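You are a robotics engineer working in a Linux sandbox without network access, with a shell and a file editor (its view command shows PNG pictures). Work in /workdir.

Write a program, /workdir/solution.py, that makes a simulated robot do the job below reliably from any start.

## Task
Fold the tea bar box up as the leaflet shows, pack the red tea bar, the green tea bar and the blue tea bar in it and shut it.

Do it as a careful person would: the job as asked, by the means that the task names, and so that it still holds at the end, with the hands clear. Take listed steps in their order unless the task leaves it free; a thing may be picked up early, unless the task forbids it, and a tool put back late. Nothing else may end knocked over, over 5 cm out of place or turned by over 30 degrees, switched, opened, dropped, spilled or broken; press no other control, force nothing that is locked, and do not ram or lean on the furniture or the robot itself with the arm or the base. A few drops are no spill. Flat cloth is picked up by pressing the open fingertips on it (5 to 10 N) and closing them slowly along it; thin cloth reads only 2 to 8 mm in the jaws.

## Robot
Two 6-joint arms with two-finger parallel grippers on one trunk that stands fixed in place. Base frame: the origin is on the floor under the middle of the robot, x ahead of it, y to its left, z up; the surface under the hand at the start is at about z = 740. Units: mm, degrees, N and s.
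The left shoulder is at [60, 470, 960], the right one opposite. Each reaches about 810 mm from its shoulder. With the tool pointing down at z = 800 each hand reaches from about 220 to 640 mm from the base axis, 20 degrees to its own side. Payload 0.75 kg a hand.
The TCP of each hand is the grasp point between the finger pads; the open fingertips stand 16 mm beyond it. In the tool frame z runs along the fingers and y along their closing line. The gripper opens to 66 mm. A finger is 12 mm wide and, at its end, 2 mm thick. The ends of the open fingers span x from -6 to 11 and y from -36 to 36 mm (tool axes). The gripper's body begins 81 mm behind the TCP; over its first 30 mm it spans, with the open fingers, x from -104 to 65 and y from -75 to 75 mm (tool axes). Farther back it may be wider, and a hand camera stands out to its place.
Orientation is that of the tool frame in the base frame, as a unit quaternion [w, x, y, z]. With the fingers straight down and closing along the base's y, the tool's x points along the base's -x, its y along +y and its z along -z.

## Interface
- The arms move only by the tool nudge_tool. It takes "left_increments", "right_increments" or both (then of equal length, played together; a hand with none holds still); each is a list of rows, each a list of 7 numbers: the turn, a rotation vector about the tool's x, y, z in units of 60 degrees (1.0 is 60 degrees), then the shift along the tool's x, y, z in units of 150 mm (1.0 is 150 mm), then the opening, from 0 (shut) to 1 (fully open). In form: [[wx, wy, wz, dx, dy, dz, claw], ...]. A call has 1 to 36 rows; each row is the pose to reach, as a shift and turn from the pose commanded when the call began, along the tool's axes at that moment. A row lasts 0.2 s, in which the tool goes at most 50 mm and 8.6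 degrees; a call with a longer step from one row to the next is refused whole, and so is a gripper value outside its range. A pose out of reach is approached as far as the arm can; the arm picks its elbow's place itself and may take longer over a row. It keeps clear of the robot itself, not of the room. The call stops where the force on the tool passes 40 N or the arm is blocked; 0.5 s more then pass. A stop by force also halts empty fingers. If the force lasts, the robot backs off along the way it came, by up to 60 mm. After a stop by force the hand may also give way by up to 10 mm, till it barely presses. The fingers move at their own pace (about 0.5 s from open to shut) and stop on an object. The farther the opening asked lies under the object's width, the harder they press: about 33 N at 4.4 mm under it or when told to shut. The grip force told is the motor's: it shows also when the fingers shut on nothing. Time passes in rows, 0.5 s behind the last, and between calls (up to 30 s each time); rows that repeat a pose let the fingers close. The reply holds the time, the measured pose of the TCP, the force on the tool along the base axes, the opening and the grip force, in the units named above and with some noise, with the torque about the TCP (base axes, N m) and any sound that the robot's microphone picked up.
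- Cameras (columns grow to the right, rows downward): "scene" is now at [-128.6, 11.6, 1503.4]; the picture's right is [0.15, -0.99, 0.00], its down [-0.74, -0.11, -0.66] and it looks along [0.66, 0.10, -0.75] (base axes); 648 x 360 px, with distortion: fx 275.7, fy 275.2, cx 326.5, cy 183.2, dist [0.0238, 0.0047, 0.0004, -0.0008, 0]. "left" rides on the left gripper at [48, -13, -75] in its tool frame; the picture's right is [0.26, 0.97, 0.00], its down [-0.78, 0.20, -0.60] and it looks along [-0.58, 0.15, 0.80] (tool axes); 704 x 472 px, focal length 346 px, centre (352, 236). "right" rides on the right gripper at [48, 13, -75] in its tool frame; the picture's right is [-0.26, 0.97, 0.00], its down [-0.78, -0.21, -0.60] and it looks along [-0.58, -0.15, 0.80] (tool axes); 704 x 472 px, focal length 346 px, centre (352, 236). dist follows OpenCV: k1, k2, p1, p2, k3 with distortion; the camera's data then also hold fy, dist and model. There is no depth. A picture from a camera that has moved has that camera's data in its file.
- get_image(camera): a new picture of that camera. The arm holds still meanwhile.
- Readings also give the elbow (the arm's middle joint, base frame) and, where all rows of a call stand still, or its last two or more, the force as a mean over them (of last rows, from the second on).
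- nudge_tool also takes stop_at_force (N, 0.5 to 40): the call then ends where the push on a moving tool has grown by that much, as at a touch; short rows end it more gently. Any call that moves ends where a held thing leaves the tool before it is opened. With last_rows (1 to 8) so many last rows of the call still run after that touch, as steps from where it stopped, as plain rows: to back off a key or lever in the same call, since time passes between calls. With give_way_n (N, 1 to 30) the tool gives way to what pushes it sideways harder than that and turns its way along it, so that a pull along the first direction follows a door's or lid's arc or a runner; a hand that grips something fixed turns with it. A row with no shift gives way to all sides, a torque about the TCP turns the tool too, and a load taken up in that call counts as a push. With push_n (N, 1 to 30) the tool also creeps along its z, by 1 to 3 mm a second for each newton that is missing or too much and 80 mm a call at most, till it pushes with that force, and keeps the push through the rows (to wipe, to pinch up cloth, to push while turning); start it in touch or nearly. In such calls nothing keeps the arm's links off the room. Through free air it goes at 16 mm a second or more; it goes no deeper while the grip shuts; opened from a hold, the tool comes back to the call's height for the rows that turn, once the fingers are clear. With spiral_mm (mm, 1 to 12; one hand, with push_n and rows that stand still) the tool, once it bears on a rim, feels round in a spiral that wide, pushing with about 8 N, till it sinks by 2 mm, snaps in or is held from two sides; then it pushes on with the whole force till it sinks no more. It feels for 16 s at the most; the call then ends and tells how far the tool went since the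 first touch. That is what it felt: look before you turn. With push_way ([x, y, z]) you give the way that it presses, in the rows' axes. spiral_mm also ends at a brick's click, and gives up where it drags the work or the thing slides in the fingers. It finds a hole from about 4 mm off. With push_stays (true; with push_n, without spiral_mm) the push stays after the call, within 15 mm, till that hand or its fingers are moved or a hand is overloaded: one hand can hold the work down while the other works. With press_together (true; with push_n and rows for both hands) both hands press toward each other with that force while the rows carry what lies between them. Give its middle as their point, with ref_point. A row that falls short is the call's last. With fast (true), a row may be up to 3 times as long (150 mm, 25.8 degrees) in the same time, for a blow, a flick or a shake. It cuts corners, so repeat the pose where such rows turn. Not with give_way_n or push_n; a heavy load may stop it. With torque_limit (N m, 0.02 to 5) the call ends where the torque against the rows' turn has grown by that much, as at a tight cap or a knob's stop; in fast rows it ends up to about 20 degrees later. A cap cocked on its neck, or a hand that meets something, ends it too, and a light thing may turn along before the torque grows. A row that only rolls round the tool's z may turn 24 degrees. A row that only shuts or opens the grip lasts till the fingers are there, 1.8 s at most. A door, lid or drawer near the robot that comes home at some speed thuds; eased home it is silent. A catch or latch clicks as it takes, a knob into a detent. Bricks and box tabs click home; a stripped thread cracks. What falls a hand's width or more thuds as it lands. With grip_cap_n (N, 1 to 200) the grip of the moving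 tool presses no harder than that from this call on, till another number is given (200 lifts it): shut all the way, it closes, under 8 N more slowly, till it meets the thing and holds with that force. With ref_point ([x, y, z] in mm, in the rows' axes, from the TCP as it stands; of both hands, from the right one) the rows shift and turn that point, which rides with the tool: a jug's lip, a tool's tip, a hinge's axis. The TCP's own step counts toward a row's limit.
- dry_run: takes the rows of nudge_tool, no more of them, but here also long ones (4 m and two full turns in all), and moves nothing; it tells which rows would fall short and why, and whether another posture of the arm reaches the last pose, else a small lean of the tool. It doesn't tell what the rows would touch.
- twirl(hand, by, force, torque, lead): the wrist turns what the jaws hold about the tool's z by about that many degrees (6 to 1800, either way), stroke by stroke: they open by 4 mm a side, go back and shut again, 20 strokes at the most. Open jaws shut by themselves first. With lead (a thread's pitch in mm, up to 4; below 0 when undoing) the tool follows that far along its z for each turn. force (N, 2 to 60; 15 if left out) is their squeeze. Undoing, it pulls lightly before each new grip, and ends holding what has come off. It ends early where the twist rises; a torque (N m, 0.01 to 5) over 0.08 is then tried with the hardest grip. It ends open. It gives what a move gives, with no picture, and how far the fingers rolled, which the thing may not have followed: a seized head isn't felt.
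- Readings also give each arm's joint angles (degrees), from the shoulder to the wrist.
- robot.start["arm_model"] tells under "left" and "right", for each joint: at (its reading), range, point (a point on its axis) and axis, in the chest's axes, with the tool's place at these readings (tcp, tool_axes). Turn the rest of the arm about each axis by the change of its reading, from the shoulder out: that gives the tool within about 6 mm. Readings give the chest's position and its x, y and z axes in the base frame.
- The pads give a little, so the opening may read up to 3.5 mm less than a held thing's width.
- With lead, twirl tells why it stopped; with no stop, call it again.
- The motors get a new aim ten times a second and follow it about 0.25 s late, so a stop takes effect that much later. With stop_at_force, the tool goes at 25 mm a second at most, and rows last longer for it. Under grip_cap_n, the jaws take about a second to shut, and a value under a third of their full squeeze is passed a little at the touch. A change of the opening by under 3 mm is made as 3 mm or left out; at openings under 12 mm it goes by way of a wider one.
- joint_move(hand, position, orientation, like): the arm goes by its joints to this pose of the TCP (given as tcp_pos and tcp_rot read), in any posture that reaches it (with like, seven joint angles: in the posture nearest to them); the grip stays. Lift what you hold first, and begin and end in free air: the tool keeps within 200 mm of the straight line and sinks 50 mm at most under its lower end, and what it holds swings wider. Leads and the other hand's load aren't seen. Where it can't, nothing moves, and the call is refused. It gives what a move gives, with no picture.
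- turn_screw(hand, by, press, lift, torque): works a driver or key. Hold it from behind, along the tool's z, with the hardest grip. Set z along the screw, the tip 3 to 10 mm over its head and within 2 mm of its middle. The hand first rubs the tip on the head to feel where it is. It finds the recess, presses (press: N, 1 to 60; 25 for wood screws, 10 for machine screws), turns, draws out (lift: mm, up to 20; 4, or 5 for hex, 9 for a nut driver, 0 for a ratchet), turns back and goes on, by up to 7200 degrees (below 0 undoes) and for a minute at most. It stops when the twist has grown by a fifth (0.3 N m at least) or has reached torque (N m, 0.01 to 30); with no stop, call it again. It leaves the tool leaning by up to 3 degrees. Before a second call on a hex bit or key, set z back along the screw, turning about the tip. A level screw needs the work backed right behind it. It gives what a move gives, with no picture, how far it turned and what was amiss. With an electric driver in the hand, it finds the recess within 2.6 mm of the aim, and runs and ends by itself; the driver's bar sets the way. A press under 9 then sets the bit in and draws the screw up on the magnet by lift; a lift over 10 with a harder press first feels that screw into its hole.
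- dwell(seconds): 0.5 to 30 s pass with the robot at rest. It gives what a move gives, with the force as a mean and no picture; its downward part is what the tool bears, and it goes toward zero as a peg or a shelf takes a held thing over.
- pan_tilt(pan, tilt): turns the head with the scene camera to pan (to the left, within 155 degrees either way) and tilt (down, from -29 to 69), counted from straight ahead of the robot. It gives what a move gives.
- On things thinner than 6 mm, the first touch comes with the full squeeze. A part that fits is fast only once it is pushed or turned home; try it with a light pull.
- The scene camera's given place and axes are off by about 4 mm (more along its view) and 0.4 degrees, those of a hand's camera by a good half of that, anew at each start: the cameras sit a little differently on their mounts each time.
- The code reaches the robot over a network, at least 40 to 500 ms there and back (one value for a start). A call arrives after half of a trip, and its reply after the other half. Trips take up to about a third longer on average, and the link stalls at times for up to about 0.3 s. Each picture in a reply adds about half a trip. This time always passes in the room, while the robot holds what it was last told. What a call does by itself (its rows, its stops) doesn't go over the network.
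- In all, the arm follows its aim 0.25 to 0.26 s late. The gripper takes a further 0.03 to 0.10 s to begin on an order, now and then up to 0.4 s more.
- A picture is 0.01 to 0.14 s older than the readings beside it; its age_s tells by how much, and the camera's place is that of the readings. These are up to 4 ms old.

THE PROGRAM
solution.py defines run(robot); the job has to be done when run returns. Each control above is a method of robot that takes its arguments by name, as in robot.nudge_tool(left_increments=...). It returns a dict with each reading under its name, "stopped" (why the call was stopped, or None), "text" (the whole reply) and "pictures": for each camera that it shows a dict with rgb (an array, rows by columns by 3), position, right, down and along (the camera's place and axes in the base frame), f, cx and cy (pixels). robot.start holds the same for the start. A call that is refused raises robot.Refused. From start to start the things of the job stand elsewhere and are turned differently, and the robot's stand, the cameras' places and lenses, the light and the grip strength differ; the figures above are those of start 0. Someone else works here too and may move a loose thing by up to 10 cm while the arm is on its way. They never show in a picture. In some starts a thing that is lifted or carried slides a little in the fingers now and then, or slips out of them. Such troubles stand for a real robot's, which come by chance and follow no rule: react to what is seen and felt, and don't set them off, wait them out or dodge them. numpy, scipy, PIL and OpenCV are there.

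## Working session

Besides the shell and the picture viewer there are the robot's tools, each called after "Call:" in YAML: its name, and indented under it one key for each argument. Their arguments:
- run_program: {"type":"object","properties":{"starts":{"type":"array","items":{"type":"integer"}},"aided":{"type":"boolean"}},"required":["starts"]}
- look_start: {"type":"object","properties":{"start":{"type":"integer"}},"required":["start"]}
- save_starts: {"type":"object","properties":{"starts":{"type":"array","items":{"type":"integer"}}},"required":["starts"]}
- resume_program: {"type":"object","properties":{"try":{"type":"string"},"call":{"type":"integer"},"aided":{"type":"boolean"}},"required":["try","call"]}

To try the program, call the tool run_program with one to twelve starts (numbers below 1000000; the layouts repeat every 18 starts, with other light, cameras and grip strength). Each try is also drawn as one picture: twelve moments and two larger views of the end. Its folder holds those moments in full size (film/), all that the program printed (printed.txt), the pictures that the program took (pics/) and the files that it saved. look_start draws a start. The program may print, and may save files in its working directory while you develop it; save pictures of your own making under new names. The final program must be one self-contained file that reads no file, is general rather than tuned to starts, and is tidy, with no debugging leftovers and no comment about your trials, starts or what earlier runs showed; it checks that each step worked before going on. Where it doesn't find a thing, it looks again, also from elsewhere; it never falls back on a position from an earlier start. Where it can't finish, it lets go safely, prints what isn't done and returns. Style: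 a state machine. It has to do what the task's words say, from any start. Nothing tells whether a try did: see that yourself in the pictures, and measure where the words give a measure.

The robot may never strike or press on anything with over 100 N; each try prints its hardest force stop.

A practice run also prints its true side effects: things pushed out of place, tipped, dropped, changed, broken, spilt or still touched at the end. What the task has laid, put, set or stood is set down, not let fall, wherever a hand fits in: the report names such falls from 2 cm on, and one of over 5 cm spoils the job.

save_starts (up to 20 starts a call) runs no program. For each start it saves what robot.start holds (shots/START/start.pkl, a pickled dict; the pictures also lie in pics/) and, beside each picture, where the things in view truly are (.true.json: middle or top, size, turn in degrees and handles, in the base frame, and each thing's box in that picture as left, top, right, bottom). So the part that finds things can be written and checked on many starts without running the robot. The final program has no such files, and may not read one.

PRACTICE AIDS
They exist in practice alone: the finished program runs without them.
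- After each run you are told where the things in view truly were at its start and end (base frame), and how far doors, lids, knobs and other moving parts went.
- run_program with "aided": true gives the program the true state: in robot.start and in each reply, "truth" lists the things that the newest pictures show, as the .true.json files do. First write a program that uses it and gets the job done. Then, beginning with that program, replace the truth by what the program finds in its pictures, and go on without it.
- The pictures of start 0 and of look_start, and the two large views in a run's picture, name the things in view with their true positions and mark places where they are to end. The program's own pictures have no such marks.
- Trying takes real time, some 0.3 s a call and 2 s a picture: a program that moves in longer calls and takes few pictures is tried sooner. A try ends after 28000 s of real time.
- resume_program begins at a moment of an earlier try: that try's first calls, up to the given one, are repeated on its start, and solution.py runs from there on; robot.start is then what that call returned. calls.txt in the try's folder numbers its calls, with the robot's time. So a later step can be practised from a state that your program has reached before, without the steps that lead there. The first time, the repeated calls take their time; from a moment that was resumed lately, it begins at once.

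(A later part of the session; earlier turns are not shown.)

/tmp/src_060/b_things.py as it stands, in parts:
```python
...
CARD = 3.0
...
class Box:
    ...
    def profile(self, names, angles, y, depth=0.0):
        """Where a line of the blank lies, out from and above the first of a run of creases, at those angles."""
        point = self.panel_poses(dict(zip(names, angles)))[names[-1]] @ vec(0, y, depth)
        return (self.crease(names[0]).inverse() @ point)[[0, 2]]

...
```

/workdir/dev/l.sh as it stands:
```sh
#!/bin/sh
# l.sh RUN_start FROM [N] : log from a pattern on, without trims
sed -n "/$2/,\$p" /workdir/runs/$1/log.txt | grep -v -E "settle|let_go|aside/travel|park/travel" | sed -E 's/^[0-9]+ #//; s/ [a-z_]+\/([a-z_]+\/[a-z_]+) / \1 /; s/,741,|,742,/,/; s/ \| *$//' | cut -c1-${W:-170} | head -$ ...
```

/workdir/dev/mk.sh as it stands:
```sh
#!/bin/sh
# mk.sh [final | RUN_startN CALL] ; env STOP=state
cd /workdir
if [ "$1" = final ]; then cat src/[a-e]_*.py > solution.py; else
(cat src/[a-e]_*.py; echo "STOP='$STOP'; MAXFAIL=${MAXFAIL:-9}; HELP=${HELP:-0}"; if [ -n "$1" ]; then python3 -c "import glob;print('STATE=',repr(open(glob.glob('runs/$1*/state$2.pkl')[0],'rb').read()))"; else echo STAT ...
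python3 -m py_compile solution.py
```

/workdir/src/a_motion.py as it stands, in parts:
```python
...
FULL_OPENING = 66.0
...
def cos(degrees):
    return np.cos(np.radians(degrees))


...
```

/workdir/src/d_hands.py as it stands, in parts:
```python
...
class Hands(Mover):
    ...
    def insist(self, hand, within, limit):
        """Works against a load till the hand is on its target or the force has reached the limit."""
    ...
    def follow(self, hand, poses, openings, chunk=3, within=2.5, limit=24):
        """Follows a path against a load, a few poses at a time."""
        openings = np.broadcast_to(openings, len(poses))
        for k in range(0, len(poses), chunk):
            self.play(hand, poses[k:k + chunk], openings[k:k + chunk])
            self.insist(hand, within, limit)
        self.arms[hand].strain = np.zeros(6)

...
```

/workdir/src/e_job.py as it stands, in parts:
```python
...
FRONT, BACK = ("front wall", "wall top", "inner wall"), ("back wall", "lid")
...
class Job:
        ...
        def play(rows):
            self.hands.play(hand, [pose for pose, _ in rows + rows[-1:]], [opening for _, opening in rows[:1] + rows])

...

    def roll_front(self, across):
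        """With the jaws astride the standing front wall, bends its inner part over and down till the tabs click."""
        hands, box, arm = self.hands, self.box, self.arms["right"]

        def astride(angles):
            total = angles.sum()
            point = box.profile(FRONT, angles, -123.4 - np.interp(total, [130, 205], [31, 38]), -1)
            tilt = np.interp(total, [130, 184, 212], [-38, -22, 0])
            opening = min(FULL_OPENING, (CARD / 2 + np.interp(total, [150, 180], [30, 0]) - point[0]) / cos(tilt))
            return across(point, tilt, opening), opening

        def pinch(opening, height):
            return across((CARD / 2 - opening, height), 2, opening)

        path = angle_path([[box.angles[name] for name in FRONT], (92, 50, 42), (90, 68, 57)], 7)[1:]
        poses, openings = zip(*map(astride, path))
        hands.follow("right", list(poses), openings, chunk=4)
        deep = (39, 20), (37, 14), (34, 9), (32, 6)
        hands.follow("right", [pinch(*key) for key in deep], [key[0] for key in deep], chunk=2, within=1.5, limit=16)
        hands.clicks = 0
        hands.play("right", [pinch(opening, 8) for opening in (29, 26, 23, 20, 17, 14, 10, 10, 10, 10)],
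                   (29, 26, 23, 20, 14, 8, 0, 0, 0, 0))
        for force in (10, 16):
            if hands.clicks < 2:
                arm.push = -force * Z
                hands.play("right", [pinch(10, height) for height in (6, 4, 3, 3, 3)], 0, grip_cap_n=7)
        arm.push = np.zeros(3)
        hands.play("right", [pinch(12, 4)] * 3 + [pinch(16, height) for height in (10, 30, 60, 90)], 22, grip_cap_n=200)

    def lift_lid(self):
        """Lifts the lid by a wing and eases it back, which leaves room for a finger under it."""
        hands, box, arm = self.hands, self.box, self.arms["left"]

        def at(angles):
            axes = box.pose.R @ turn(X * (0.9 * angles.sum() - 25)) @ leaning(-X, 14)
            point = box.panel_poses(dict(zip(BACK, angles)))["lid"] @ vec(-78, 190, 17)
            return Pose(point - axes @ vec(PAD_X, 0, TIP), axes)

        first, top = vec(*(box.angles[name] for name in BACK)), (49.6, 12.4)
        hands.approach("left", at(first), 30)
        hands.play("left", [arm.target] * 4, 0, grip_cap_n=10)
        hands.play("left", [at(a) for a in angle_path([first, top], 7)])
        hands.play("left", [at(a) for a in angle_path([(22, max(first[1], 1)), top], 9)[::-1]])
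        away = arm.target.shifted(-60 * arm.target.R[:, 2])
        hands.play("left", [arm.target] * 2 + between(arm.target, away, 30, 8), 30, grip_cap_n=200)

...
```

```bash
cd /workdir; for r in 033_start4 034_start4 035_start4 036_start4 037_start4 033_start0; do echo == $r; grep -E "roll |deep|raised|squeezed|pulled|rolled|seat" runs/$r/log.txt | grep -v "ear" | cut -c1-220 | head -22; done; cat runs/038_start4/log.txt | head -3 | cut -c1-200; grep -n "def trial\|^def run" -A28 runs/038_start4/solution.py | tail -50 | cut -c1-260
```

```text
== 033_start4
288 #160 raised [38.3  3.2 13.6]: FW=17 WT=14 IW=33 NS=86 NFE=82 NBE=92 FS=85 FFE=81 FBE=94 | box [-0.4  0.8  1. ] yaw -0 | l tip [ 1.1 32.8  5.4] e [ 1.9 -0.2  0.2] F [ 2.1 -1.3 21.9] w 0.0 | r tip [ -45.2 -138.4   53.4
290 #161 raised [92.   7.3 15.9]: FW=84 WT=8 IW=25 NS=84 NFE=89 NBE=92 FS=83 FFE=89 FBE=94 | box [-0.4  0.8  1. ] yaw -0 | r tip [-43.  -86.5  60.8] e [ 1.5 -2.6  1. ] F [-1.9 -3.1  2.4] w 65.7 
293 #163 roll 0 i1: FW=91 WT=11 IW=29 NS=84 NFE=91 NBE=92 FS=83 FFE=91 FBE=94 | box [-0.4  0.8  1. ] yaw -0 | r tip [-42.8 -75.4  56.4] e [ 1.7 -0.2  1. ] F [-2.1 -3.   3.9] w 65.7 
294 #164 roll 3 i0: FW=91 WT=25 IW=35 NS=84 NFE=97 NBE=92 FS=83 FFE=96 FBE=94 | box [-0.4  0.8  1. ] yaw -0 | r tip [-43.4 -68.2  51.1] e [1.1 0.5 1. ] F [-2.1 -4.5  3.9] w 65.6 
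297 #166 roll 6 i1: FW=91 WT=44 IW=35 NS=84 NFE=101 NBE=92 FS=83 FFE=99 FBE=94 | box [-0.4  0.8  1. ] yaw -0 | r tip [-42.4 -56.4  47.7] e [ 2.1 -0.1  0.9] F [-0.3 -4.4  4.3] w 42.2 
301 #169 roll 9 i2: FW=90 WT=58 IW=44 NS=84 NFE=95 NBE=92 FS=84 FFE=95 FBE=94 | box [-0.4  0.8  1. ] yaw -0 | r tip [-43.8 -53.5  41.5] e [0.7 1.6 0.7] F [ 1.5 -0.8  5.2] w 36.5 
303 #170 roll 12 i0: FW=87 WT=81 IW=46 NS=88 NFE=89 NBE=92 FS=88 FFE=89 FBE=94 | box [-0.4  0.8  1. ] yaw -0 | r tip [-45.3 -57.1  33.1] e [-0.8  0.2 -1.1] F [0.8 0.2 4.4] w 31.6 
308 #174 roll 15 i2: FW=88 WT=97 IW=50 NS=90 NFE=90 NBE=92 FS=90 FFE=90 FBE=94 | box [-0.4  0.8  1. ] yaw -0 | r tip [-47.3 -59.2  23.3] e [-2.8  1.6 -2.9] F [2.5 3.4 4.5] w 25.0 
314 #178 roll 18 i2: FW=89 WT=96 IW=62 NS=90 NFE=90 NBE=92 FS=90 FFE=90 FBE=94 | box [-0.4  0.8  1. ] yaw -0 | r tip [-47.2 -62.1  23.1] e [-2.7  3.3  2.1] F [0.  6.4 9.9] w 18.5 
319 #182 roll 21 i2: FW=89 WT=93 IW=67 NS=90 NFE=90 NBE=92 FS=90 FFE=90 FBE=94 | box [-1.4 -0.2  1. ] yaw 1 | r tip [-47.6 -63.5  23.2] e [-3.1  3.6  3.2] F [-0.9 11.3  5.3] w 17.6 
320 #183 squeezed: FW=89 WT=93 IW=67 NS=90 NFE=90 NBE=92 FS=90 FFE=90 FBE=94 | box [-1.4 -0.2  1. ] yaw 1 | l tip [-0.6 31.7  5.2] e [ 0.1 -1.3  0. ] F [ 2.3 -5.2 19.1] w 0.0 | r tip [-47.6 -63.7  23.2] e [-3.1  3.4  3.2
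== 034_start4
290 #162 raised [38.3  3.2 13.6]: FW=17 WT=14 IW=34 NS=86 NFE=82 NBE=92 FS=85 FFE=81 FBE=94 | box [-0.4  0.8  1. ] yaw -0 | l tip [ 1.  32.8  5. ] e [ 1.8 -0.2 -0.1] F [ 2.2 -0.5 22.6] w 0.0 | r tip [ -45.5 -137.9   52.5
292 #163 raised [92.   7.3 15.9]: FW=84 WT=9 IW=26 NS=84 NFE=89 NBE=92 FS=83 FFE=89 FBE=94 | box [-0.4  0.8  1. ] yaw -0 | r tip [-42.8 -86.2  61. ] e [ 1.7 -2.3  1.2] F [-0.7 -2.9  1.4] w 65.8 
295 #165 roll 0 i1: FW=91 WT=14 IW=32 NS=84 NFE=96 NBE=92 FS=83 FFE=95 FBE=94 | box [-0.4  0.8  1. ] yaw -0 | r tip [-43.2 -72.   55.9] e [ 1.3 -1.4  0.2] F [-2.6 -4.5  2.9] w 65.5 
297 #166 roll 4 i0: FW=92 WT=37 IW=35 NS=83 NFE=105 NBE=92 FS=83 FFE=103 FBE=94 | box [-0.4  0.8  1. ] yaw -0 | r tip [-42.7 -58.6  48.5] e [ 1.8 -0.2  0.8] F [-1.8 -5.5  3.3] w 59.1 
302 #169 roll 8 i2: FW=90 WT=57 IW=47 NS=84 NFE=96 NBE=92 FS=84 FFE=95 FBE=94 | box [-0.4  0.8  1. ] yaw -0 | r tip [-43.7 -48.7  36.8] e [ 0.8  2.  -0.8] F [1.3 0.3 2.9] w 45.2 
306 #172 roll 12 i2: FW=87 WT=80 IW=47 NS=88 NFE=89 NBE=92 FS=88 FFE=89 FBE=94 | box [-0.4  0.8  1. ] yaw -0 | r tip [-46.1 -52.3  27.5] e [-1.6  0.6 -1.8] F [0.1 0.3 3.7] w 39.8 
314 #176 squeezed: FW=89 WT=96 IW=62 NS=90 NFE=90 NBE=92 FS=90 FFE=90 FBE=94 | box [-0.4  0.8  1. ] yaw -0 | l tip [ 0.5 33.1  5.2] e [1.3 0.1 0. ] F [ 0.8 -2.1 22.2] w 0.0 | r tip [-48.8 -62.5  27.2] e [-4.3  5.6 -0.8] 
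#178 squeezed [379.6  55.8   1.2] FW=89 WT=96 IW=62 NS=90 NFE=90 NBE=92 FS=90 FFE=90 FBE=94
== 035_start4
289 #161 raised [38.3  3.2 13.6]: FW=16 WT=14 IW=35 NS=86 NFE=82 NBE=92 FS=85 FFE=81 FBE=94 | box [-0.4  0.8  1. ] yaw -0 | l tip [ 1.  32.8  5.1] e [ 1.8 -0.2 -0. ] F [ 1.1 -1.9 21.8] w 0.0 | r tip [ -45.9 -137.9   52.1
291 #162 raised [92.   7.3 15.9]: FW=84 WT=9 IW=26 NS=84 NFE=89 NBE=92 FS=83 FFE=88 FBE=94 | box [-0.4  0.8  1. ] yaw -0 | r tip [-42.6 -85.4  61.5] e [ 1.9 -1.5  1.7] F [-1.5 -1.8  2.4] w 65.7 
294 #164 roll 0 i1: FW=91 WT=14 IW=33 NS=84 NFE=94 NBE=92 FS=83 FFE=94 FBE=94 | box [-0.4  0.8  1. ] yaw -0 | r tip [-43.  -71.3  55.7] e [ 1.5 -0.8 -0. ] F [-1.7 -4.4  3.9] w 65.5 
296 #165 roll 4 i0: FW=92 WT=37 IW=36 NS=83 NFE=104 NBE=92 FS=83 FFE=102 FBE=94 | box [-0.4  0.8  1. ] yaw -0 | r tip [-42.4 -58.6  48.2] e [ 2.1 -0.3  0.5] F [-2.3 -5.1  3.9] w 58.2 
302 #169 roll 8 i2: FW=90 WT=56 IW=46 NS=84 NFE=95 NBE=92 FS=84 FFE=95 FBE=94 | box [-0.4  0.8  1. ] yaw -0 | r tip [-44.5 -49.7  37.7] e [0.  1.1 0.1] F [2.5 1.8 3.1] w 45.3 
307 #173 roll 12 i2: FW=87 WT=81 IW=47 NS=88 NFE=90 NBE=92 FS=88 FFE=90 FBE=94 | box [-0.4  0.8  1. ] yaw -0 | r tip [-48.1 -51.8  26.3] e [-3.6  1.2 -3. ] F [-2.3 -1.9  1.9] w 40.0 
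313 #177 deep 0 i2: FW=88 WT=96 IW=48 NS=90 NFE=90 NBE=92 FS=90 FFE=90 FBE=94 | box [-0.4  0.8  1. ] yaw -0 | r tip [-44.4 -54.3  12.5] e [ 0.1  0.3 -2.1] F [-0.5  1.6  1.1] w 37.3 
318 #181 deep 2 i2: FW=89 WT=97 IW=60 NS=90 NFE=90 NBE=92 FS=90 FFE=90 FBE=94 | box [-0.4  0.8  1. ] yaw -0 | r tip [-43.  -59.2   4. ] e [ 1.5 -2.2 -2.6] F [1.6 4.  0.1] w 32.3 
324 #184 squeezed: FW=89 WT=76 IW=93 NS=90 NFE=90 NBE=92 FS=90 FFE=90 FBE=94 | box [-0.4  0.8  1. ] yaw -0 | l tip [ 0.5 32.9  5.1] e [ 1.2 -0.  -0. ] F [ 1.  -1.7 22.2] w 0.0 | r tip [-46.3 -62.    6.8] e [-1.8  6.1  0.
#185 squeezed [379.4  55.8   1.4] FW=89 WT=74 IW=96 NS=90 NFE=90 NBE=92 FS=90 FFE=90 FBE=94
326 #186 squeezed hard: FW=90 WT=70 IW=110 NS=90 NFE=90 NBE=92 FS=90 FFE=90 FBE=94 | box [-0.4  0.2  1. ] yaw -0 | l tip [ 1.6 32.4  5.1] e [ 1.2  0.1 -0. ] F [ 2.2 -1.7 22.5] w 0.0 | r tip [-45.4 -66.3   7. ] e [-1.7  2
== 036_start4
342 #196 seat 10: FW=90 WT=70 IW=108 NS=90 NFE=90 NBE=92 FS=90 FFE=90 FBE=94 | box [0.6 1.2 1. ] yaw 1 | r tip [ -0.6 -68.2  49. ] e [-0.6  1.8  0.5] F [-3.5 -3.8 10.9] w 65.1 
344 #197 seat 20: FW=90 WT=70 IW=107 NS=90 NFE=90 NBE=92 FS=90 FFE=90 FBE=94 | box [0.6 1.2 1. ] yaw 1 | r tip [ -0.4 -68.4  49. ] e [-0.4  1.6  0.5] F [-0.1 -0.2 20.6] w 65.1 
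345 #198 seat 30: FW=90 WT=71 IW=107 NS=90 NFE=90 NBE=92 FS=90 FFE=90 FBE=94 | box [0.6 1.2 1. ] yaw 1 | r tip [ -0.3 -68.5  49. ] e [-0.3  1.5  0.5] F [ 0.   0.3 27.4] w 65.1 
#201 seated [380.   56.4   1.7] FW=90 WT=70 IW=107 NS=90 NFE=90 NBE=92 FS=90 FFE=90 FBE=94
== 037_start4
== 033_start0
295 #173 raised [38.3  3.5 21.8]: IW=18 NS=82 NFE=83 NBE=95 FS=86 FFE=82 FBE=-14 | box [-0.1  1.6  1. ] yaw -0 | l tip [-1.4 27.3  4.7] e [ 1.5 -0.4 -0.4] F [ 1.4 -1.7 24.4] w 0.0 | r tip [ -32.8 -118.    87.3] e [11.7 1
297 #174 raised [92.   7.6 24.1]: IW=18 NS=82 NFE=83 NBE=95 FS=86 FFE=82 FBE=-14 | box [-0.1  1.6  1. ] yaw -0 | r tip [-34.9 -71.   75.3] e [ 9.6  9.  17.4] F [-1.6 -0.5  0.1] w 65.7 
302 #178 roll 0 i2: IW=18 NS=82 NFE=83 NBE=95 FS=86 FFE=82 FBE=-14 | box [-0.1  1.6  1. ] yaw -0 | r tip [-44.6 -72.3  53.3] e [-0.1  0.6 -0.3] F [-0.5 -1.3  0.8] w 65.7 
305 #180 roll 3 i1: IW=18 NS=82 NFE=83 NBE=95 FS=86 FFE=82 FBE=-14 | box [-0.1  1.6  1. ] yaw -0 | r tip [-45.3 -64.5  47.2] e [-0.8 -0.8 -2. ] F [-1.5 -1.7  0.7] w 55.9 
306 #181 roll 6 i0: IW=18 NS=82 NFE=83 NBE=95 FS=86 FFE=82 FBE=-14 | box [-0.1  1.6  1. ] yaw -0 | r tip [-43.1 -55.7  43.6] e [ 1.4 -1.1 -0.5] F [-0.5 -3.  -0.4] w 39.9 
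310 #183 roll 9 i1: IW=18 NS=82 NFE=84 NBE=95 FS=86 FFE=82 FBE=-14 | box [-0.1  1.6  1. ] yaw -0 | r tip [-43.1 -56.1  38.4] e [ 1.4 -0.5 -0.5] F [-0.6 -3.1  0.8] w 33.8 
311 #184 roll 12 i0: IW=18 NS=82 NFE=84 NBE=95 FS=86 FFE=82 FBE=-14 | box [-0.1  1.6  1. ] yaw -0 | r tip [-44.  -58.1  30.8] e [ 0.5  0.3 -0.3] F [-2.  -2.7 -0.2] w 30.8 
313 #185 roll 15 i0: IW=18 NS=82 NFE=86 NBE=95 FS=86 FFE=82 FBE=-14 | box [-0.1  1.6  1. ] yaw -0 | r tip [-43.9 -60.6  24.8] e [0.6 1.7 0.7] F [-2.  -2.3  1.2] w 21.3 
318 #189 roll 18 i2: IW=18 NS=82 NFE=85 NBE=95 FS=86 FFE=82 FBE=-14 | box [-0.1  1.6  1. ] yaw -0 | r tip [-44.  -65.8  22.7] e [0.5 1.3 2.7] F [-2.8 -2.7  0.9] w 12.5 
320 #190 squeezed: IW=18 NS=83 NFE=90 NBE=95 FS=86 FFE=82 FBE=-14 | box [-0.1  1.6  1. ] yaw -0 | l tip [-1.5 27.5  4.7] e [ 1.4 -0.2 -0.4] F [ 2.1 -1.8 24.4] w 0.0 | r tip [-43.6 -66.3  21.9] e [0.9 0.8 2. ] F [-3.4 -5.
346 #199 up: FW=89.7 WT=69.7 IW=108.4 NS=90 NFE=90 NBE=92 FS=90 FBE=94 | box [0.2 0.4 1. ] yaw 0 | r tip [-44.3 -67.9   8.5] e [-0.9 -0.7 -2.7] F [-1.2  0.4 -0.8] w 21.7 
     [] 0.0
348 #200 hard: FW=90.3 WT=70.4 IW=109.7 NS=90 NFE=90 NBE=92 FS=90 FBE=94 | box [ 0.2 -0.6  2. ] yaw 0 | r tip [-44.2 -67.1   9.3] e [-0.8  0.  -1.9] F [-1.2 -0.4  0.6] w 8.4 
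677:def run(robot):
678-    s=Job(robot,4); m=s.mover; a=s.arms['right']; s.robot.get_image(camera='right')
679-    def rep(t): report(s,t,['right']); log('    ',[l[:150] for l in m.reply['text'].split('\n') if not re.match(r'(left|right|chest|head|time)',l)], m.reply['right_gripper_force'])
680-    p=a.target
681-    m.play('right',[p.shifted(Z*5)]*3); rep('up')
682-    m.play('right',[a.target]*4,0,grip_cap_n=200); rep('hard')
683-    m.play('right',[a.target]*3,0,grip_cap_n=7); rep('cap 7')
684-    for f in(10,18,26):
685-        a.push=-Z*f; m.play('right',[p.shifted(-Z*1)]*3,0); rep(f'down {f}')
686-    a.push=-Z*0; m.play('right',[a.pose]*2,0)
687-    m.play('right',[a.target]*4,22,grip_cap_n=200); rep('open')
688-    s.look('x','right')
689-import re
```

```bash
cd /workdir; cp -r src /tmp/src_063; python3 - <<'E'
s=open('src/e_job.py').read()
a=s.index('    def roll_front(self, across):'); b=s.index('    def lift_lid(self):')
s=s[:a]+'''    def roll_front(self, across):
        """With the jaws astride the standing front wall, bends its inner part over and down till the tabs click."""
        hands, box, arm = self.hands, self.box, self.arms["right"]
        now = [*(box.angles[name] for name in FRONT), 31, -38, 30, 0]

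        def astride(wall, top, inner, reach, tilt, gap, force):
            point = box.profile(FRONT, (wall, top, inner), -123.4 - reach, -1)
            opening = min(FULL_OPENING, (CARD / 2 + gap - point[0]) / cos(tilt))
            return across(point, tilt, opening), opening, -force * Z

        def bend(count, *goal):
            poses, openings, pushes = zip(*(astride(*key) for key in np.linspace(now, goal, count + 1)))
            hands.play("right", poses[1:] + poses[-1:], openings, pushes[1:] + pushes[-1:])
            now[:] = goal

        def pinch(opening, height):
            return across((CARD / 2 - opening, height), 2, opening)

        bend(5, 92, 42, 24, 33, -38, 24, 2)
        bend(4, 91, 52, 36, 33, -36, 0, 4)
        hands.insist("right", 2.5, 12)
        bend(7, 90, 56, 36, 8, -36, 0, 12)
        bend(4, 90, 88, 36, 8, -36, 0, 22)
        hands.insist("right", 1.5, 26)
        arm.strain = np.zeros(6)
        bend(7, 90, 90, 42, 37, -5, 0, 3)
        arm.push = np.zeros(3)
        deep = (38, 18), (37, 13), (34, 9), (32, 6)
        hands.follow("right", [pinch(*key) for key in deep], [key[0] for key in deep], chunk=2, within=1.5, limit=16)
        hands.clicks = 0
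        hands.play("right", [pinch(opening, 8) for opening in (29, 26, 23, 20, 17, 14, 10, 10, 10, 10)],
                   (29, 26, 23, 20, 14, 8, 0, 0, 0, 0))
        for force in (10, 16):
            if hands.clicks < 2 and arm.width < 14:
                arm.push = -force * Z
                hands.play("right", [pinch(10, height) for height in (6, 4, 3, 3, 3)], 0, grip_cap_n=7)
        arm.push, opening = np.zeros(3), max(arm.width, 9) + 13
        hands.play("right", [pinch(opening - 10, 4)] * 3 + [pinch(opening - 6, height) for height in (10, 30, 60, 90)],
                   opening, grip_cap_n=200)

'''+s[b:]
open('src/e_job.py','w').write(s)
E
HELP=1 MAXFAIL=1 dev/mk.sh 063_start1 148
```

```text
(no output)
```

Call:
resume_program:
  try: "063_start1"
  call: 148
  aided: true

```text
start 1: the program ran to its end; ended at 465 s after 137 calls; force stops 1, the hardest at 40 N; side effects: none; picture: runs/064_start1/film.png
truly, at the start (base frame, mm): tea bar box middle [388.0, 113.0, 741.0], turned 14.0 degrees; tea bar middle [267.0, -215.0, 749.0], turned -123.0 degrees; tea bar box inside top [388.0, 114.0, 743.0], turned 14.0 degrees; tea bar middle [510.0, -282.0, 749.0], turned 6.0 degrees; tea bar middle [485.0, -170.0, 749.0], turned 144.0 degrees; tea bar box left side middle [282.0, 86.0, 741.0], turned to 0.0 degrees (shut 90.0, open 0.0); tea bar box back wall middle [366.0, 204.0, 741.0], turned to -0.0 degrees (shut 90.0, open 0.0); tea bar box left back ear middle [260.0, 177.0, 741.0], turned to 0.0 degrees (shut 90.0, open 0.0); tea bar box front wall middle [411.0, 21.0, 741.0], turned to -0.0 degrees (shut 90.0, open 0.0); tea bar box left front ear middle [306.0, -7.0, 741.0], turned to -0.0 degrees (shut 90.0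, open 0.0); tea bar box wall top middle [418.0, -4.0, 741.0], turned to -0.0 degrees (shut 90.0, open 0.0); tea bar box right side middle [494.0, 139.0, 741.0], turned to 0.0 degrees (shut 90.0, open 0.0); tea bar box inner wall middle [424.0, -28.0, 741.0], turned to 0.0 degrees (shut 90.0, open 0.0); tea bar box right back ear middle [471.0, 230.0, 741.0], turned to 0.0 degrees (shut 90.0, open 0.0); tea bar box lid middle [344.0, 291.0, 741.0], turned to -0.0 degrees (shut 90.0, open 0.0); tea bar box left lid wing middle [247.0, 269.0, 741.0], turned to 0.0 degrees (shut 90.0, open 0.0)
truly, at the end (base frame, mm): tea bar box middle [385.0, -54.0, 741.0], turned 1.0 degrees; tea bar middle [293.0, -242.0, 749.0], turned -123.0 degrees; tea bar box inside top [385.0, -53.0, 743.0], turned 1.0 degrees; tea bar middle [510.0, -282.0, 749.0], turned 6.0 degrees; tea bar middle [396.0, -242.0, 749.0], turned 144.0 degrees; tea bar box lid flap middle [380.0, 197.0, 807.0], turned to 45.3 degrees (shut 90.0, open 0.0); tea bar box wall top middle [386.0, -123.0, 787.0], turned to 79.8 degrees (shut 90.0, open 0.0); tea bar box inner wall middle [386.0, -119.0, 766.0], turned to 99.2 degrees (shut 90.0, open 0.0); tea bar box left lid wing middle [299.0, 121.0, 790.0], turned to 89.6 degrees (shut 90.0, open 0.0); tea bar box lid middle [381.0, 124.0, 773.0], turned to -0.4 degrees (shut 90.0, open 0.0); tea bar box left side middle [298.0, -56.0, 764.0], turned to 88.7 degrees (shut 90.0, open 0.0); tea bar box right lid wing middle [463.0, 124.0, 790.0], turned to 89.7 degrees (shut 90.0, open 0.0); tea bar box right side middle [472.0, -53.0, 764.0], turned to 88.7 degrees (shut 90.0, open 0.0); tea bar box back wall middle [383.0, 39.0, 748.0], turned to 16.5 degrees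 (shut 90.0, open 0.0); tea bar box right back ear middle [445.0, 13.0, 764.0], turned to 94.0 degrees (shut 90.0, open 0.0)
truly, parts that move: tea bar box left side turns from 90 (shut) to 0 (open) degrees: 0 at the start, 0 to 154.8 on the way, 88.7 at the end; tea bar box back wall turns from 90 (shut) to 0 (open) degrees: -0 at the start, -0.1 to 16.5 on the way, 16.5 at the end; tea bar box left back ear turns from 90 (shut) to 0 (open) degrees: 0 at the start, -54.6 to 172 on the way, 90.3 at the end; tea bar box front wall turns from 90 (shut) to 0 (open) degrees: -0 at the start, -0.1 to 91.3 on the way, 89.4 at the end; tea bar box left front ear turns from 90 (shut) to 0 (open) degrees: -0 at the start, -54.7 to 156.7 on the way, 89.6 at the end; tea bar box wall top turns from 90 (shut) to 0 (open) degrees: -0 at the start, -0.1 to 97.9 on the way, 79.8 at the end; tea bar box right side turns from 90 (shut) to 0 (open) degrees: 0 at the start, 0 to 154.6 on the way, 88.7 at the end; tea bar box inner wall turns from 90 (shut) to 0 (open) degrees: 0 at the start, 0 to 108.9 on the way, 99.2 at the end
back_wall: stopped in row 5 (left hand): the force on the tool passed its limit at 40 N (the readings are from after the stop); the commanded pose is now the measured one
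```

```bash
cd /workdir; W=190 dev/l.sh 064_start1 "STATE front_wall" 160 | grep -vE "approach|press |release|drag|let_go"; ls runs/064_start1
```

```text
148 STATE front_wall
155 SEE front_wall/hold_for [379.5  57.5   2.8] err[-3.5  1.3  0.2] NS=82/82 NFE=84/84 NBE=93/90 FS=83/82 FFE=84/83 FBE=93/94
159 raise_front/lever L(-1,32,4) e(-1,0,-2) F(-1,6,26) w0 R(-45,-153,3) e(-1,1,-1) F(-1,-12,5) w31
160 raise_front/lever L(-1,32,4) e(-1,1,-1) F(2,1,22) w0 R(-46,-134,44) e(-1,-6,-5) F(-4,-12,7) w31 | WT=37 IW=17 
161 raise_front/lever L(-1,32,4) e(-1,1,-1) F(1,-1,26) w0 R(-46,-160,20) e(-1,1,0) F(0,1,1) w30 | WT=14 IW=2 
162 front_wall/raise_front R(-43,-175,3) e(1,-1,-1) F(-1,-1,2) w0
163 front_wall/raise_front R(-40,-82,59) e(4,-3,1) F(-2,-3,3) w66 | FW=85 WT=28 IW=10 NFE=89 FFE=89 
164 roll_front/bend R(-41,-65,48) e(4,-3,2) F(-1,-2,6) w66 | FW=91 WT=44 IW=14 NFE=97 FFE=97 
165 roll_front/bend R(-40,-56,41) e(4,-3,2) F(0,-1,6) w51 | WT=58 IW=20 NS=83 NFE=99 FFE=99 
166 roll_front/insist R(-40,-55,39) e(4,-2,0) F(0,-4,6) w51 | IW=22 
167 roll_front/insist R(-41,-55,38) e(4,-2,0) F(1,-3,5) w51
168 roll_front/insist R(-41,-55,38) e(3,-2,-1) F(2,-2,7) w51 | WT=60 FS=84 
169 roll_front/bend R(-49,-65,34) e(-5,0,-13) F(6,7,4) w20 | FW=88 WT=97 IW=30 NS=90 NFE=90 FS=90 FFE=90 
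170 roll_front/bend R(-51,-65,28) e(-7,0,-11) F(4,5,13) w22 | IW=48 
171 roll_front/insist R(-51,-65,28) e(-7,-1,-11) F(5,7,8) w22
172 roll_front/insist R(-51,-65,28) e(-7,0,-10) F(5,10,4) w22
173 roll_front/insist R(-52,-65,31) e(-8,0,-7) F(4,8,0) w21 | IW=40 
174 roll_front/bend R(-48,-56,19) e(-3,-1,-3) F(-2,-1,4) w36 | IW=41 
175 roll_front/follow R(-45,-56,13) e(-1,-1,-1) F(-1,-2,2) w36 | IW=48 
176 follow/insist R(-45,-55,13) e(0,0,-1) F(-2,-1,2) w36
177 roll_front/follow R(-45,-56,12) e(0,1,5) F(-1,-4,6) w32 | IW=51 
  REC stopped in row 2 (right hand): the held thing left the tool; the commanded pose is now the measured one
179 w_rec/recover L(-1,32,4) e(-1,0,-1) F(0,-1,23) w0 | IW=54 
179 follow/insist R(-44,-56,7) e(0,0,0) F(0,0,1) w32
180 front_wall/roll_front R(-44,-67,9) e(1,1,1) F(5,6,-0) w8 | FW=90 WT=71 IW=109 NS=88 FS=88 
181 front_wall/roll_front R(-44,-67,8) e(1,1,5) F(1,3,12) w9 | WT=80 IW=101  heard: click, click
182 front_wall/roll_front R(-45,-64,95) e(0,1,5) F(1,-1,0) w22
184 SEE front_wall [379.1  56.7   2.7] err[-3.1  0.1  0.4] FW=91/89 WT=84/80 IW=95/99 NS=83/89 NFE=87/90 NBE=93/90 FS=85/89 FFE=85/90 FBE=93/94
184 STATE wings
199 SEE hold_for/place_for [385.6 -42.5   2.1] err[-4.6 -1.9  0.4] FW=90/89 WT=84/80 IW=95/99 NS=83/89 NFE=86/90 NBE=93 FS=85/89 FFE=85 FBE=93
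203 SEE wings/hold_for [386.4 -41.6   2.2] err[-3.9 -1.   0.4] FW=90 WT=84/80 IW=95/99 NS=83/89 NFE=86 NBE=93/90 FS=85/89 FFE=85 FBE=93/94
207 fold_up/lever L(-82,211,4) e(4,1,0) F(-11,1,3) w66 R(-2,142,3) e(-1,2,-1) F(10,5,26) w64
208 fold_up/lever L(-72,211,29) e(3,1,-1) F(-10,1,2) w66 R(-1,142,3) e(-1,1,-2) F(6,2,25) w63 | NWg=42 
209 fold_up/lever L(-93,211,15) e(2,0,0) F(0,1,0) w66 R(-1,142,3) e(-1,1,-2) F(3,4,28) w63 | NWg=17 
210 SEE wings/fold_up [386.4 -41.5   2. ] err[-3.1 -0.1  0.9] FW=90 WT=84/80 IW=95/99 NS=83/89 NFE=86 NBE=93/90 NWg=15/17 FS=85/89 FFE=85 FBE=93/94
211 wings/fold_up L(-92,210,5) e(-2,0,-1) F(-1,2,1) w66
212 wings/fold_up L(-54,209,29) e(0,-2,1) F(-4,1,4) w22 R(-2,142,3) e(-1,1,-2) F(3,4,25) w64 | NWg=119 
213 wings/fold_up L(-51,209,27) e(0,-2,1) F(-4,0,4) w22 R(-2,142,3) e(-1,1,-2) F(3,4,25) w64 | NWg=127 
214 wings/fold_up L(-46,209,22) e(2,-2,-1) F(-4,-2,4) w22 R(-2,142,3) e(-1,1,-2) F(4,4,25) w64 | NWg=140 
215 wings/fold_up L(-43,213,13) e(2,2,-4) F(-2,-2,4) w22 R(-2,142,3) e(-1,1,-2) F(4,4,22) w64 | NWg=159 
216 wings/fold_up L(-42,213,7) e(-1,3,-2) F(-3,3,19) w22 R(-2,142,3) e(-1,1,-2) F(3,6,23) w64 | NWg=172 
217 wings/fold_up L(-77,212,93) e(0,1,-1) F(0,0,-2) w22 R(-2,142,3) e(-1,1,-2) F(2,3,24) w64 | NWg=90 
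219 SEE wings/check_fold [386.4 -41.2   1.5] err[-3.1  0.2  0.4] FW=89 WT=84/80 IW=95/99 NS=83/89 NFE=86 NBE=93/90 NWg=98/90 FS=85/89 FFE=85 FBE=93/94
  OVERRIDE near wing 98 90
222 fold_up/lever L(87,210,3) e(1,-1,-1) F(14,0,9) w66 R(-3,141,3) e(0,1,-2) F(-5,3,26) w64
223 fold_up/lever L(75,216,21) e(0,5,-8) F(14,-1,1) w66 R(-6,141,3) e(-4,1,-2) F(-6,0,26) w64 | FWg=29 box(393,-40,4,0) 
224 fold_up/lever L(94,210,15) e(0,-1,0) F(-3,2,1) w66 R(-6,141,3) e(-4,1,-2) F(1,2,28) w64 | FWg=9 
225 SEE wings/fold_up [389.1 -40.1   3.4] err[-3.6  0.1 -0.6] FW=89 WT=84/80 IW=95/99 NS=83/89 NFE=86 NBE=93/90 NWg=90/90 FS=85/89 FFE=85 FBE=93/94 FWg=15/9
  OVERRIDE far wing 15 9
226 wings/fold_up L(91,211,3) e(0,0,-3) F(3,-2,-2) w66
227 wings/fold_up L(51,210,20) e(-3,-1,-8) F(5,-3,2) w22 R(-4,141,3) e(-4,1,-2) F(-1,3,27) w64 | FWg=138 
228 wings/fold_up L(44,212,13) e(-1,1,-7) F(5,-3,3) w22 R(-4,141,3) e(-4,1,-2) F(0,1,28) w64 | FWg=161 
229 wings/fold_up L(42,213,7) e(0,2,-2) F(2,1,16) w22 R(-4,141,3) e(-4,1,-2) F(0,2,29) w64 | FWg=172 
230 wings/fold_up L(76,210,89) e(-2,0,-4) F(0,1,-1) w22 R(-4,141,3) e(-4,1,-1) F(0,1,27) w64 | FWg=90 
232 SEE wings/check_fold [389.6 -38.6   3.8] err[-3.4  1.2 -0.2] FW=88 WT=84/80 IW=95/99 NS=83/89 NFE=86 NBE=93/90 NWg=90/90 FS=85/89 FFE=84 FBE=93/94 FWg=92/90
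232 STATE flap
247 SEE hold_for/place_for [382.9 -50.5   0.8] err[-4.1  1.8 -0.6] FW=88/90 WT=84/80 IW=95/99 NS=83 NFE=86/90 NBE=93/90 NWg=90/90 FS=86 FFE=84 FBE=93/94 FWg=92/90
251 SEE flap/hold_for [383.2 -50.8   1.1] err[-3.4  1.3 -0.2] FW=88 WT=84/80 IW=95/99 NS=83/89 NFE=86 NBE=93/90 NWg=90/90 FS=86/89 FFE=84 FBE=93/94 FWg=92/90
  OVERRIDE near side 83 89
255 fold_up/lever L(1,252,2) e(-1,-1,-1) F(0,13,6) w66 R(-1,142,3) e(-1,0,-1) F(0,-5,24) w64
256 fold_up/lever L(1,244,26) e(-1,1,-2) F(-3,13,3) w66 R(-1,142,3) e(-1,0,-1) F(-1,-5,26) w64 | F=40 
257 fold_up/lever L(2,261,15) e(-1,-1,1) F(0,-1,0) w66 R(-1,142,3) e(-1,0,-2) F(1,1,29) w64 | F=16 
258 SEE flap/fold_up [383.3 -50.7   1.1] err[-3.3  2.   0.1] FW=88 WT=84/80 IW=95/99 F=15/16 NS=89/89 NFE=86 NBE=93/90 NWg=90/90 FS=86/89 FFE=84 FBE=93/94 FWg=92/90
259 flap/fold_up L(4,259,6) e(1,2,1) F(-1,1,1) w66
260 flap/fold_up L(2,232,36) e(0,-1,1) F(0,2,-2) w33 R(-1,142,3) e(-1,0,-2) F(-1,-2,26) w64 | F=93 
261 flap/fold_up L(1,247,94) e(-1,0,-1) F(-1,1,-1) w32 R(-1,142,3) e(-1,0,-2) F(-1,2,27) w64 | F=45 
263 SEE flap/check_fold [383.4 -50.6   1.2] err[-3.2  2.3 -0.1] FW=88 WT=84/80 IW=95/99 F=45/45 NS=89/89 NFE=86 NBE=93/90 NWg=90/90 FS=86/89 FFE=84 FBE=93/94 FWg=91/90
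263 STATE back_wall
268 SEE back_wall/hold_for [383.4 -52.4   1.4] err[-2.8  2.  -0.1] FW=88/89 WT=84/80 IW=95/99 F=44/45 NS=88/89 NFE=86/90 NBE=93/90 NWg=90 FS=86/89 FFE=84 FBE=93/94 FWg=91
270 back_wall/lift_lid L(-78,191,17) e(0,-1,1) F(-3,3,4) w3 | NWg=106 
271 back_wall/lift_lid L(-79,126,108) e(-1,2,-1) F(-4,7,2) w3 | L=9 
272 back_wall/lift_lid L(-79,177,60) e(-1,0,-1) F(2,-2,-1) w3 | L=4 NWg=104 
273 back_wall/lift_lid L(-64,183,117) e(-1,1,-2) F(0,0,-1) w30 | L=-0 NWg=90 
274 SEE back_wall [383.3 -53.    1.5] err[-3.1  1.9  0.2] FW=88/89 WT=84/80 IW=95/99 BW=10 L=9/-0 F=44/45 NS=88/89 NFE=86/90 NBE=93/90 NWg=90/90 FS=86/89 FFE=84 FBE=93/94 FWg=91
  OVERRIDE back wall 10 0
  OVERRIDE lid 9 0
  REC stopped in row 5 (left hand): the force on the tool passed its limit at 40 N (the readings are from after the stop); the commanded pose is now the mea
276 back_wall/raise_back L(7,294,3) e(0,0,0) F(1,0,0) w0 | STOP stopped in row 5 (left hand): the force on the tool passed its limit at 40 N (the readings
!! back_wall: stopped in row 5 (left hand): the force on the tool passed its limit at 40 N (the readings are from after the stop); the commanded pose is now the measured one
284 STATE back_wall
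284 END
285 SEE end [383.3 -53.    1.5] err[-1.4  1.4  0.5] FW=88/89 WT=84/80 IW=95/99 F=44/45 NS=88/89 NFE=86/90 NBE=93/90 NWg=90/90 FS=86/89 FFE=84 FBE=93 FWg=91/90
calls.txt
film
film.png
jq.txt
log.txt
pics
printed.txt
seen.pkl
solution.py
state148.pkl
state184.pkl
state232.pkl
state263.pkl
state284.pkl
```

View /workdir/runs/064_start1/film.png

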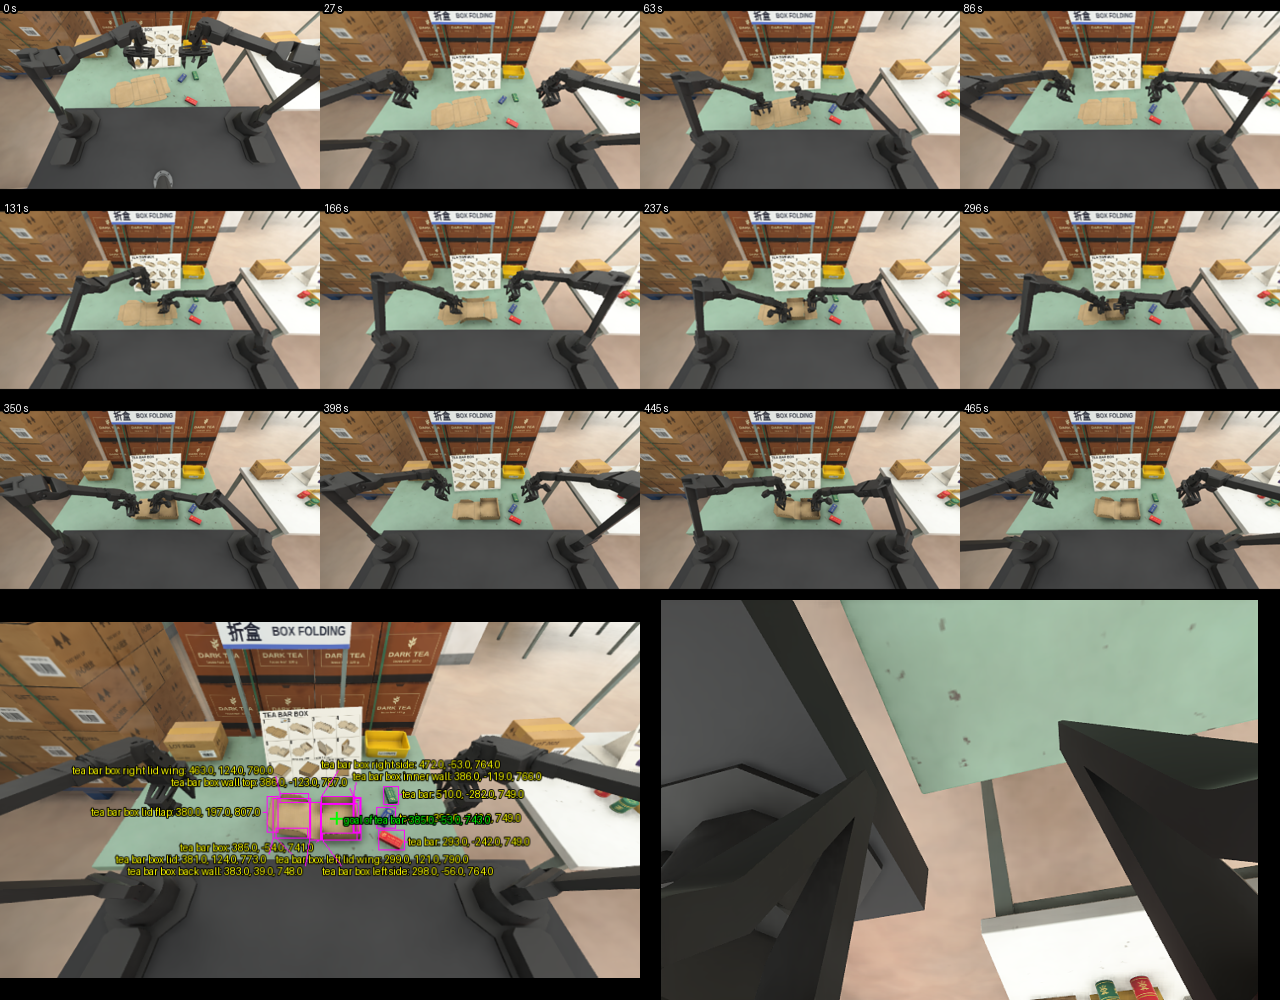

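```bash
cd /workdir; W=230 dev/l.sh 063_start1 "STATE sides" 50 | grep -vE "approach|release|drag|let_go"; grep -hE "fold_up.*(FS|NS)=1[45]" -A2 runs/06[12]*/log.txt | grep -oE "#[0-9]+ [a-z_/A-Z]+|\|.*" | paste - - | cut -c1-120 | head -70
```

```text
64 STATE sides
67 hold_for/press R(-1,-21,3) e(-1,-1,-2) F(0,0,22) w66
68 hold_for/press R(-1,-21,3) e(-1,-1,-2) F(1,2,22) w66
69 hold_for/press R(-1,-21,3) e(-1,-1,-2) F(1,3,26) w66
70 SEE sides/hold_for [382.8  58.3   1.8] err[-3.4  1.3  0.4]
74 lever/press L(106,36,2) e(1,-1,-1) F(2,-2,12) w66 R(-1,-21,3) e(-1,-1,-2) F(2,4,27) w66
75 fold_up/lever L(98,35,3) e(-1,-1,-1) F(13,0,10) w66 R(-1,-21,3) e(-1,-1,-2) F(-4,3,27) w66
76 fold_up/lever L(83,38,32) e(-3,2,-3) F(13,-2,2) w66 R(-3,-22,3) e(-3,-2,-2) F(-6,-3,33) w66 | FS=39 box(382,56,3,0) 
77 fold_up/lever L(106,39,17) e(-1,2,0) F(-3,3,1) w66 R(-3,-22,3) e(-3,-2,-2) F(0,-3,32) w66 | FS=14 
78 SEE sides/fold_up [380.1  58.2   3.2] err[-2.1  2.  -0.1] FS=15/14
79 sides/fold_up L(101,38,7) e(-1,1,-2) F(4,-3,-1) w66
80 sides/fold_up L(51,38,26) e(-3,1,-8) F(7,-4,2) w22 R(-1,-22,3) e(-3,-2,-2) F(-2,0,26) w66 | FS=136 FFE=-2 FBE=-2 
81 sides/fold_up L(50,38,25) e(6,1,0) F(8,-5,7) w22 R(-1,-22,3) e(-3,-2,-2) F(-2,-1,29) w66 | FS=137 FFE=-5 FBE=-5 
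82 sides/fold_up L(49,38,24) e(6,1,2) F(11,-5,10) w23 R(-1,-22,3) e(-3,-2,-2) F(-4,-1,30) w66 | FFE=-8 FBE=-8 
83 sides/fold_up L(48,38,23) e(6,1,1) F(12,-5,14) w23 R(-1,-22,3) e(-3,-2,-2) F(-5,-2,31) w66 | FS=141 FFE=-13 FBE=-13 
84 sides/fold_up L(47,38,22) e(5,1,1) F(12,-5,17) w23 R(-1,-22,3) e(-3,-2,-2) F(-6,-1,30) w66 | FS=144 FFE=-20 FBE=-20 
85 sides/fold_up L(46,38,20) e(5,1,1) F(10,-4,18) w23 R(-1,-22,3) e(-3,-2,-2) F(-5,-2,30) w66 | FS=148 FFE=-30 FBE=-30 
86 sides/fold_up L(44,38,17) e(3,1,-2) F(9,-4,16) w23 | FS=155 FFE=-54 FBE=-54 
87 sides/fold_up L(83,37,101) e(0,1,0) F(-1,-1,-1) w22 R(-1,-22,3) e(-3,-2,-2) F(-1,-2,32) w66 | FS=145 FFE=-33 FBE=-33 
89 SEE sides/check_fold [379.1  58.5   3.5] err[-2.9  2.3  0.3] FS=126/145 FFE=-30/-33 FBE=-45/-33
  OVERRIDE far side 126 145
  OVERRIDE far back ear -45 -33
91 lever/press L(-106,39,3) e(-2,3,-1) F(-1,2,17) w66 R(0,-22,3) e(-3,-2,-2) F(-1,-1,31) w66
92 fold_up/lever L(-98,39,3) e(1,3,0) F(-14,4,5) w66 R(0,-22,3) e(-3,-2,-2) F(6,-2,34) w66
93 fold_up/lever L(-85,40,35) e(1,3,0) F(-12,2,3) w66 R(1,-23,3) e(-2,-2,-2) F(4,-1,30) w65 | NS=44 
94 fold_up/lever L(-105,38,19) e(1,2,1) F(1,0,1) w66 R(0,-23,3) e(-2,-2,-2) F(-2,-2,30) w65 | NS=18 
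95 SEE sides/fold_up [379.2  58.    3.3] err[-4.2  1.8  0.6] NS=15/18 FS=145/86 FFE=-30/-32 FBE=-33/-33
  OVERRIDE far side 145 86
96 sides/fold_up L(-104,38,9) e(-2,1,1) F(-2,3,2) w66
97 sides/fold_up L(-53,38,35) e(0,1,0) F(-3,1,3) w22 R(1,-22,3) e(-2,-2,-2) F(-1,-1,28) w66 | NS=125 
98 sides/fold_up L(-50,38,32) e(-1,1,1) F(-5,4,6) w22 R(1,-22,3) e(-2,-2,-2) F(-1,-1,27) w66 | NS=132 
99 sides/fold_up L(-48,38,31) e(-2,1,3) F(-8,5,15) w23 R(1,-22,3) e(-2,-2,-2) F(3,1,28) w65 | NS=134 
100 sides/fold_up L(-47,38,30) e(-2,1,4) F(-11,7,21) w23 R(1,-22,3) e(-2,-2,-2) F(5,1,29) w65 | NS=136 NFE=-3 NBE=-3 
101 sides/fold_up L(-45,38,28) e(-1,1,3) F(-10,4,21) w23 R(1,-22,3) e(-2,-2,-2) F(5,1,28) w64 | NS=139 NFE=-9 NBE=-9 
102 sides/fold_up L(-43,38,26) e(-1,1,4) F(-10,4,23) w23 R(2,-23,3) e(-1,-2,-2) F(5,1,28) w64 | NS=143 NFE=-18 NBE=-18 box(384,56,3,0) 
103 sides/fold_up L(-42,37,24) e(-1,1,3) F(-7,3,23) w23 R(2,-23,3) e(-1,-2,-2) F(3,-1,29) w64 | NS=147 NFE=-28 NBE=-28 
104 sides/fold_up L(-40,37,19) e(1,1,0) F(-4,-1,18) w22 R(2,-23,3) e(-1,-2,-2) F(1,0,29) w64 | NS=155 NFE=-55 NBE=-55 
105 sides/fold_up L(-82,39,103) e(1,2,2) F(0,1,-1) w22 R(1,-23,3) e(-2,-3,-2) F(-2,-2,28) w64 | NS=85 NFE=-32 NBE=-32 
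107 SEE sides/check_fold [380.1  57.6   2.9] err[-3.5  1.8  0.1] NS=86/85 NFE=-30/-32 NBE=-32/-32 FS=87/86 FFE=-30/-32 FBE=-34/-33
107 STATE front_ears
111 hold_for/press L(1,103,3) e(1,1,-1) F(3,-4,14) w60
112 hold_for/press L(1,103,3) e(1,1,-2) F(5,-5,20) w60
113 hold_for/press L(1,103,3) e(1,1,-2) F(4,-4,25) w60
114 SEE front_ears/hold_for [380.2  57.5   3. ] err[-3.4  1.7  0.3] NS=85/85 NFE=-30 NBE=-32/-32 FS=87/86 FFE=-30 FBE=-34/-33
#92 sides/fold_up/lever	| FS=15 
#93 sides/fold_up	| 
#94 sides/fold_up	| FS=105 
#106 sides/fold_up/lever	| FS=14 
#107 sides/fold_up	| 
#108 sides/fold_up	| FS=103 
#103 sides/fold_up/lever	| FS=15 
#104 fold_up/lever/rise	| FS=34 
#105 fold_up/lever/rise	| FS=47 
#79 SEE	#80 sides/fold_up
| 	
```

```bash
cd /workdir; grep -nE "FS=(145|8[0-9])" runs/063_start1/log.txt | head -5 | cut -c1-220; sed -n '/#87 /,/#96 /p' runs/063_start1/log.txt | cut -c1-200; grep -lE "FS=1[2-5][0-9]/14" runs/*/log.txt
```

```text
24:131 #87 sides/fold_up L(83,37,101) e(0,1,0) F(-1,-1,-1) w22 R(-1,-22,3) e(-3,-2,-2) F(-1,-2,32) w66 | FS=145 FFE=-33 FBE=-33 
28:135 #90 lever/press/approach L(-106,38,8) e(-2,1,0) F(0,0,0) w66 R(0,-22,3) e(-3,-2,-2) F(-1,-1,32) w66 | FS=86 
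33:143 #95 SEE sides/fold_up [379.2  58.    3.3] err[-4.2  1.8  0.6] NS=15/18 FS=145/86 FFE=-30/-32 FBE=-33/-33
45:157 #107 SEE sides/check_fold [380.1  57.6   2.9] err[-3.5  1.8  0.1] NS=86/85 NFE=-30/-32 NBE=-32/-32 FS=87/86 FFE=-30/-32 FBE=-34/-33
53:168 #114 SEE front_ears/hold_for [380.2  57.5   3. ] err[-3.4  1.7  0.3] NS=85/85 NFE=-30 NBE=-32/-32 FS=87/86 FFE=-30 FBE=-34/-33
131 #87 sides/fold_up L(83,37,101) e(0,1,0) F(-1,-1,-1) w22 R(-1,-22,3) e(-3,-2,-2) F(-1,-2,32) w66 | FS=145 FFE=-33 FBE=-33 
131 #89 SEE sides/check_fold [379.1  58.5   3.5] err[-2.9  2.3  0.3] FS=126/145 FFE=-30/-33 FBE=-45/-33
  OVERRIDE far side 126 145
  OVERRIDE far back ear -45 -33
135 #90 lever/press/approach L(-106,38,8) e(-2,1,0) F(0,0,0) w66 R(0,-22,3) e(-3,-2,-2) F(-1,-1,32) w66 | FS=86 
137 #91 fold_up/lever/press L(-106,39,3) e(-2,3,-1) F(-1,2,17) w66 R(0,-22,3) e(-3,-2,-2) F(-1,-1,31) w66 | 
139 #92 sides/fold_up/lever L(-98,39,3) e(1,3,0) F(-14,4,5) w66 R(0,-22,3) e(-3,-2,-2) F(6,-2,34) w66 | 
141 #93 sides/fold_up/lever L(-85,40,35) e(1,3,0) F(-12,2,3) w66 R(1,-23,3) e(-2,-2,-2) F(4,-1,30) w65 | NS=44 
143 #94 sides/fold_up/lever L(-105,38,19) e(1,2,1) F(1,0,1) w66 R(0,-23,3) e(-2,-2,-2) F(-2,-2,30) w65 | NS=18 
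143 #95 SEE sides/fold_up [379.2  58.    3.3] err[-4.2  1.8  0.6] NS=15/18 FS=145/86 FFE=-30/-32 FBE=-33/-33
  OVERRIDE far side 145 86
144 #96 sides/fold_up L(-104,38,9) e(-2,1,1) F(-2,3,2) w66 | 
runs/060_start3/log.txt
runs/063_start1/log.txt
```

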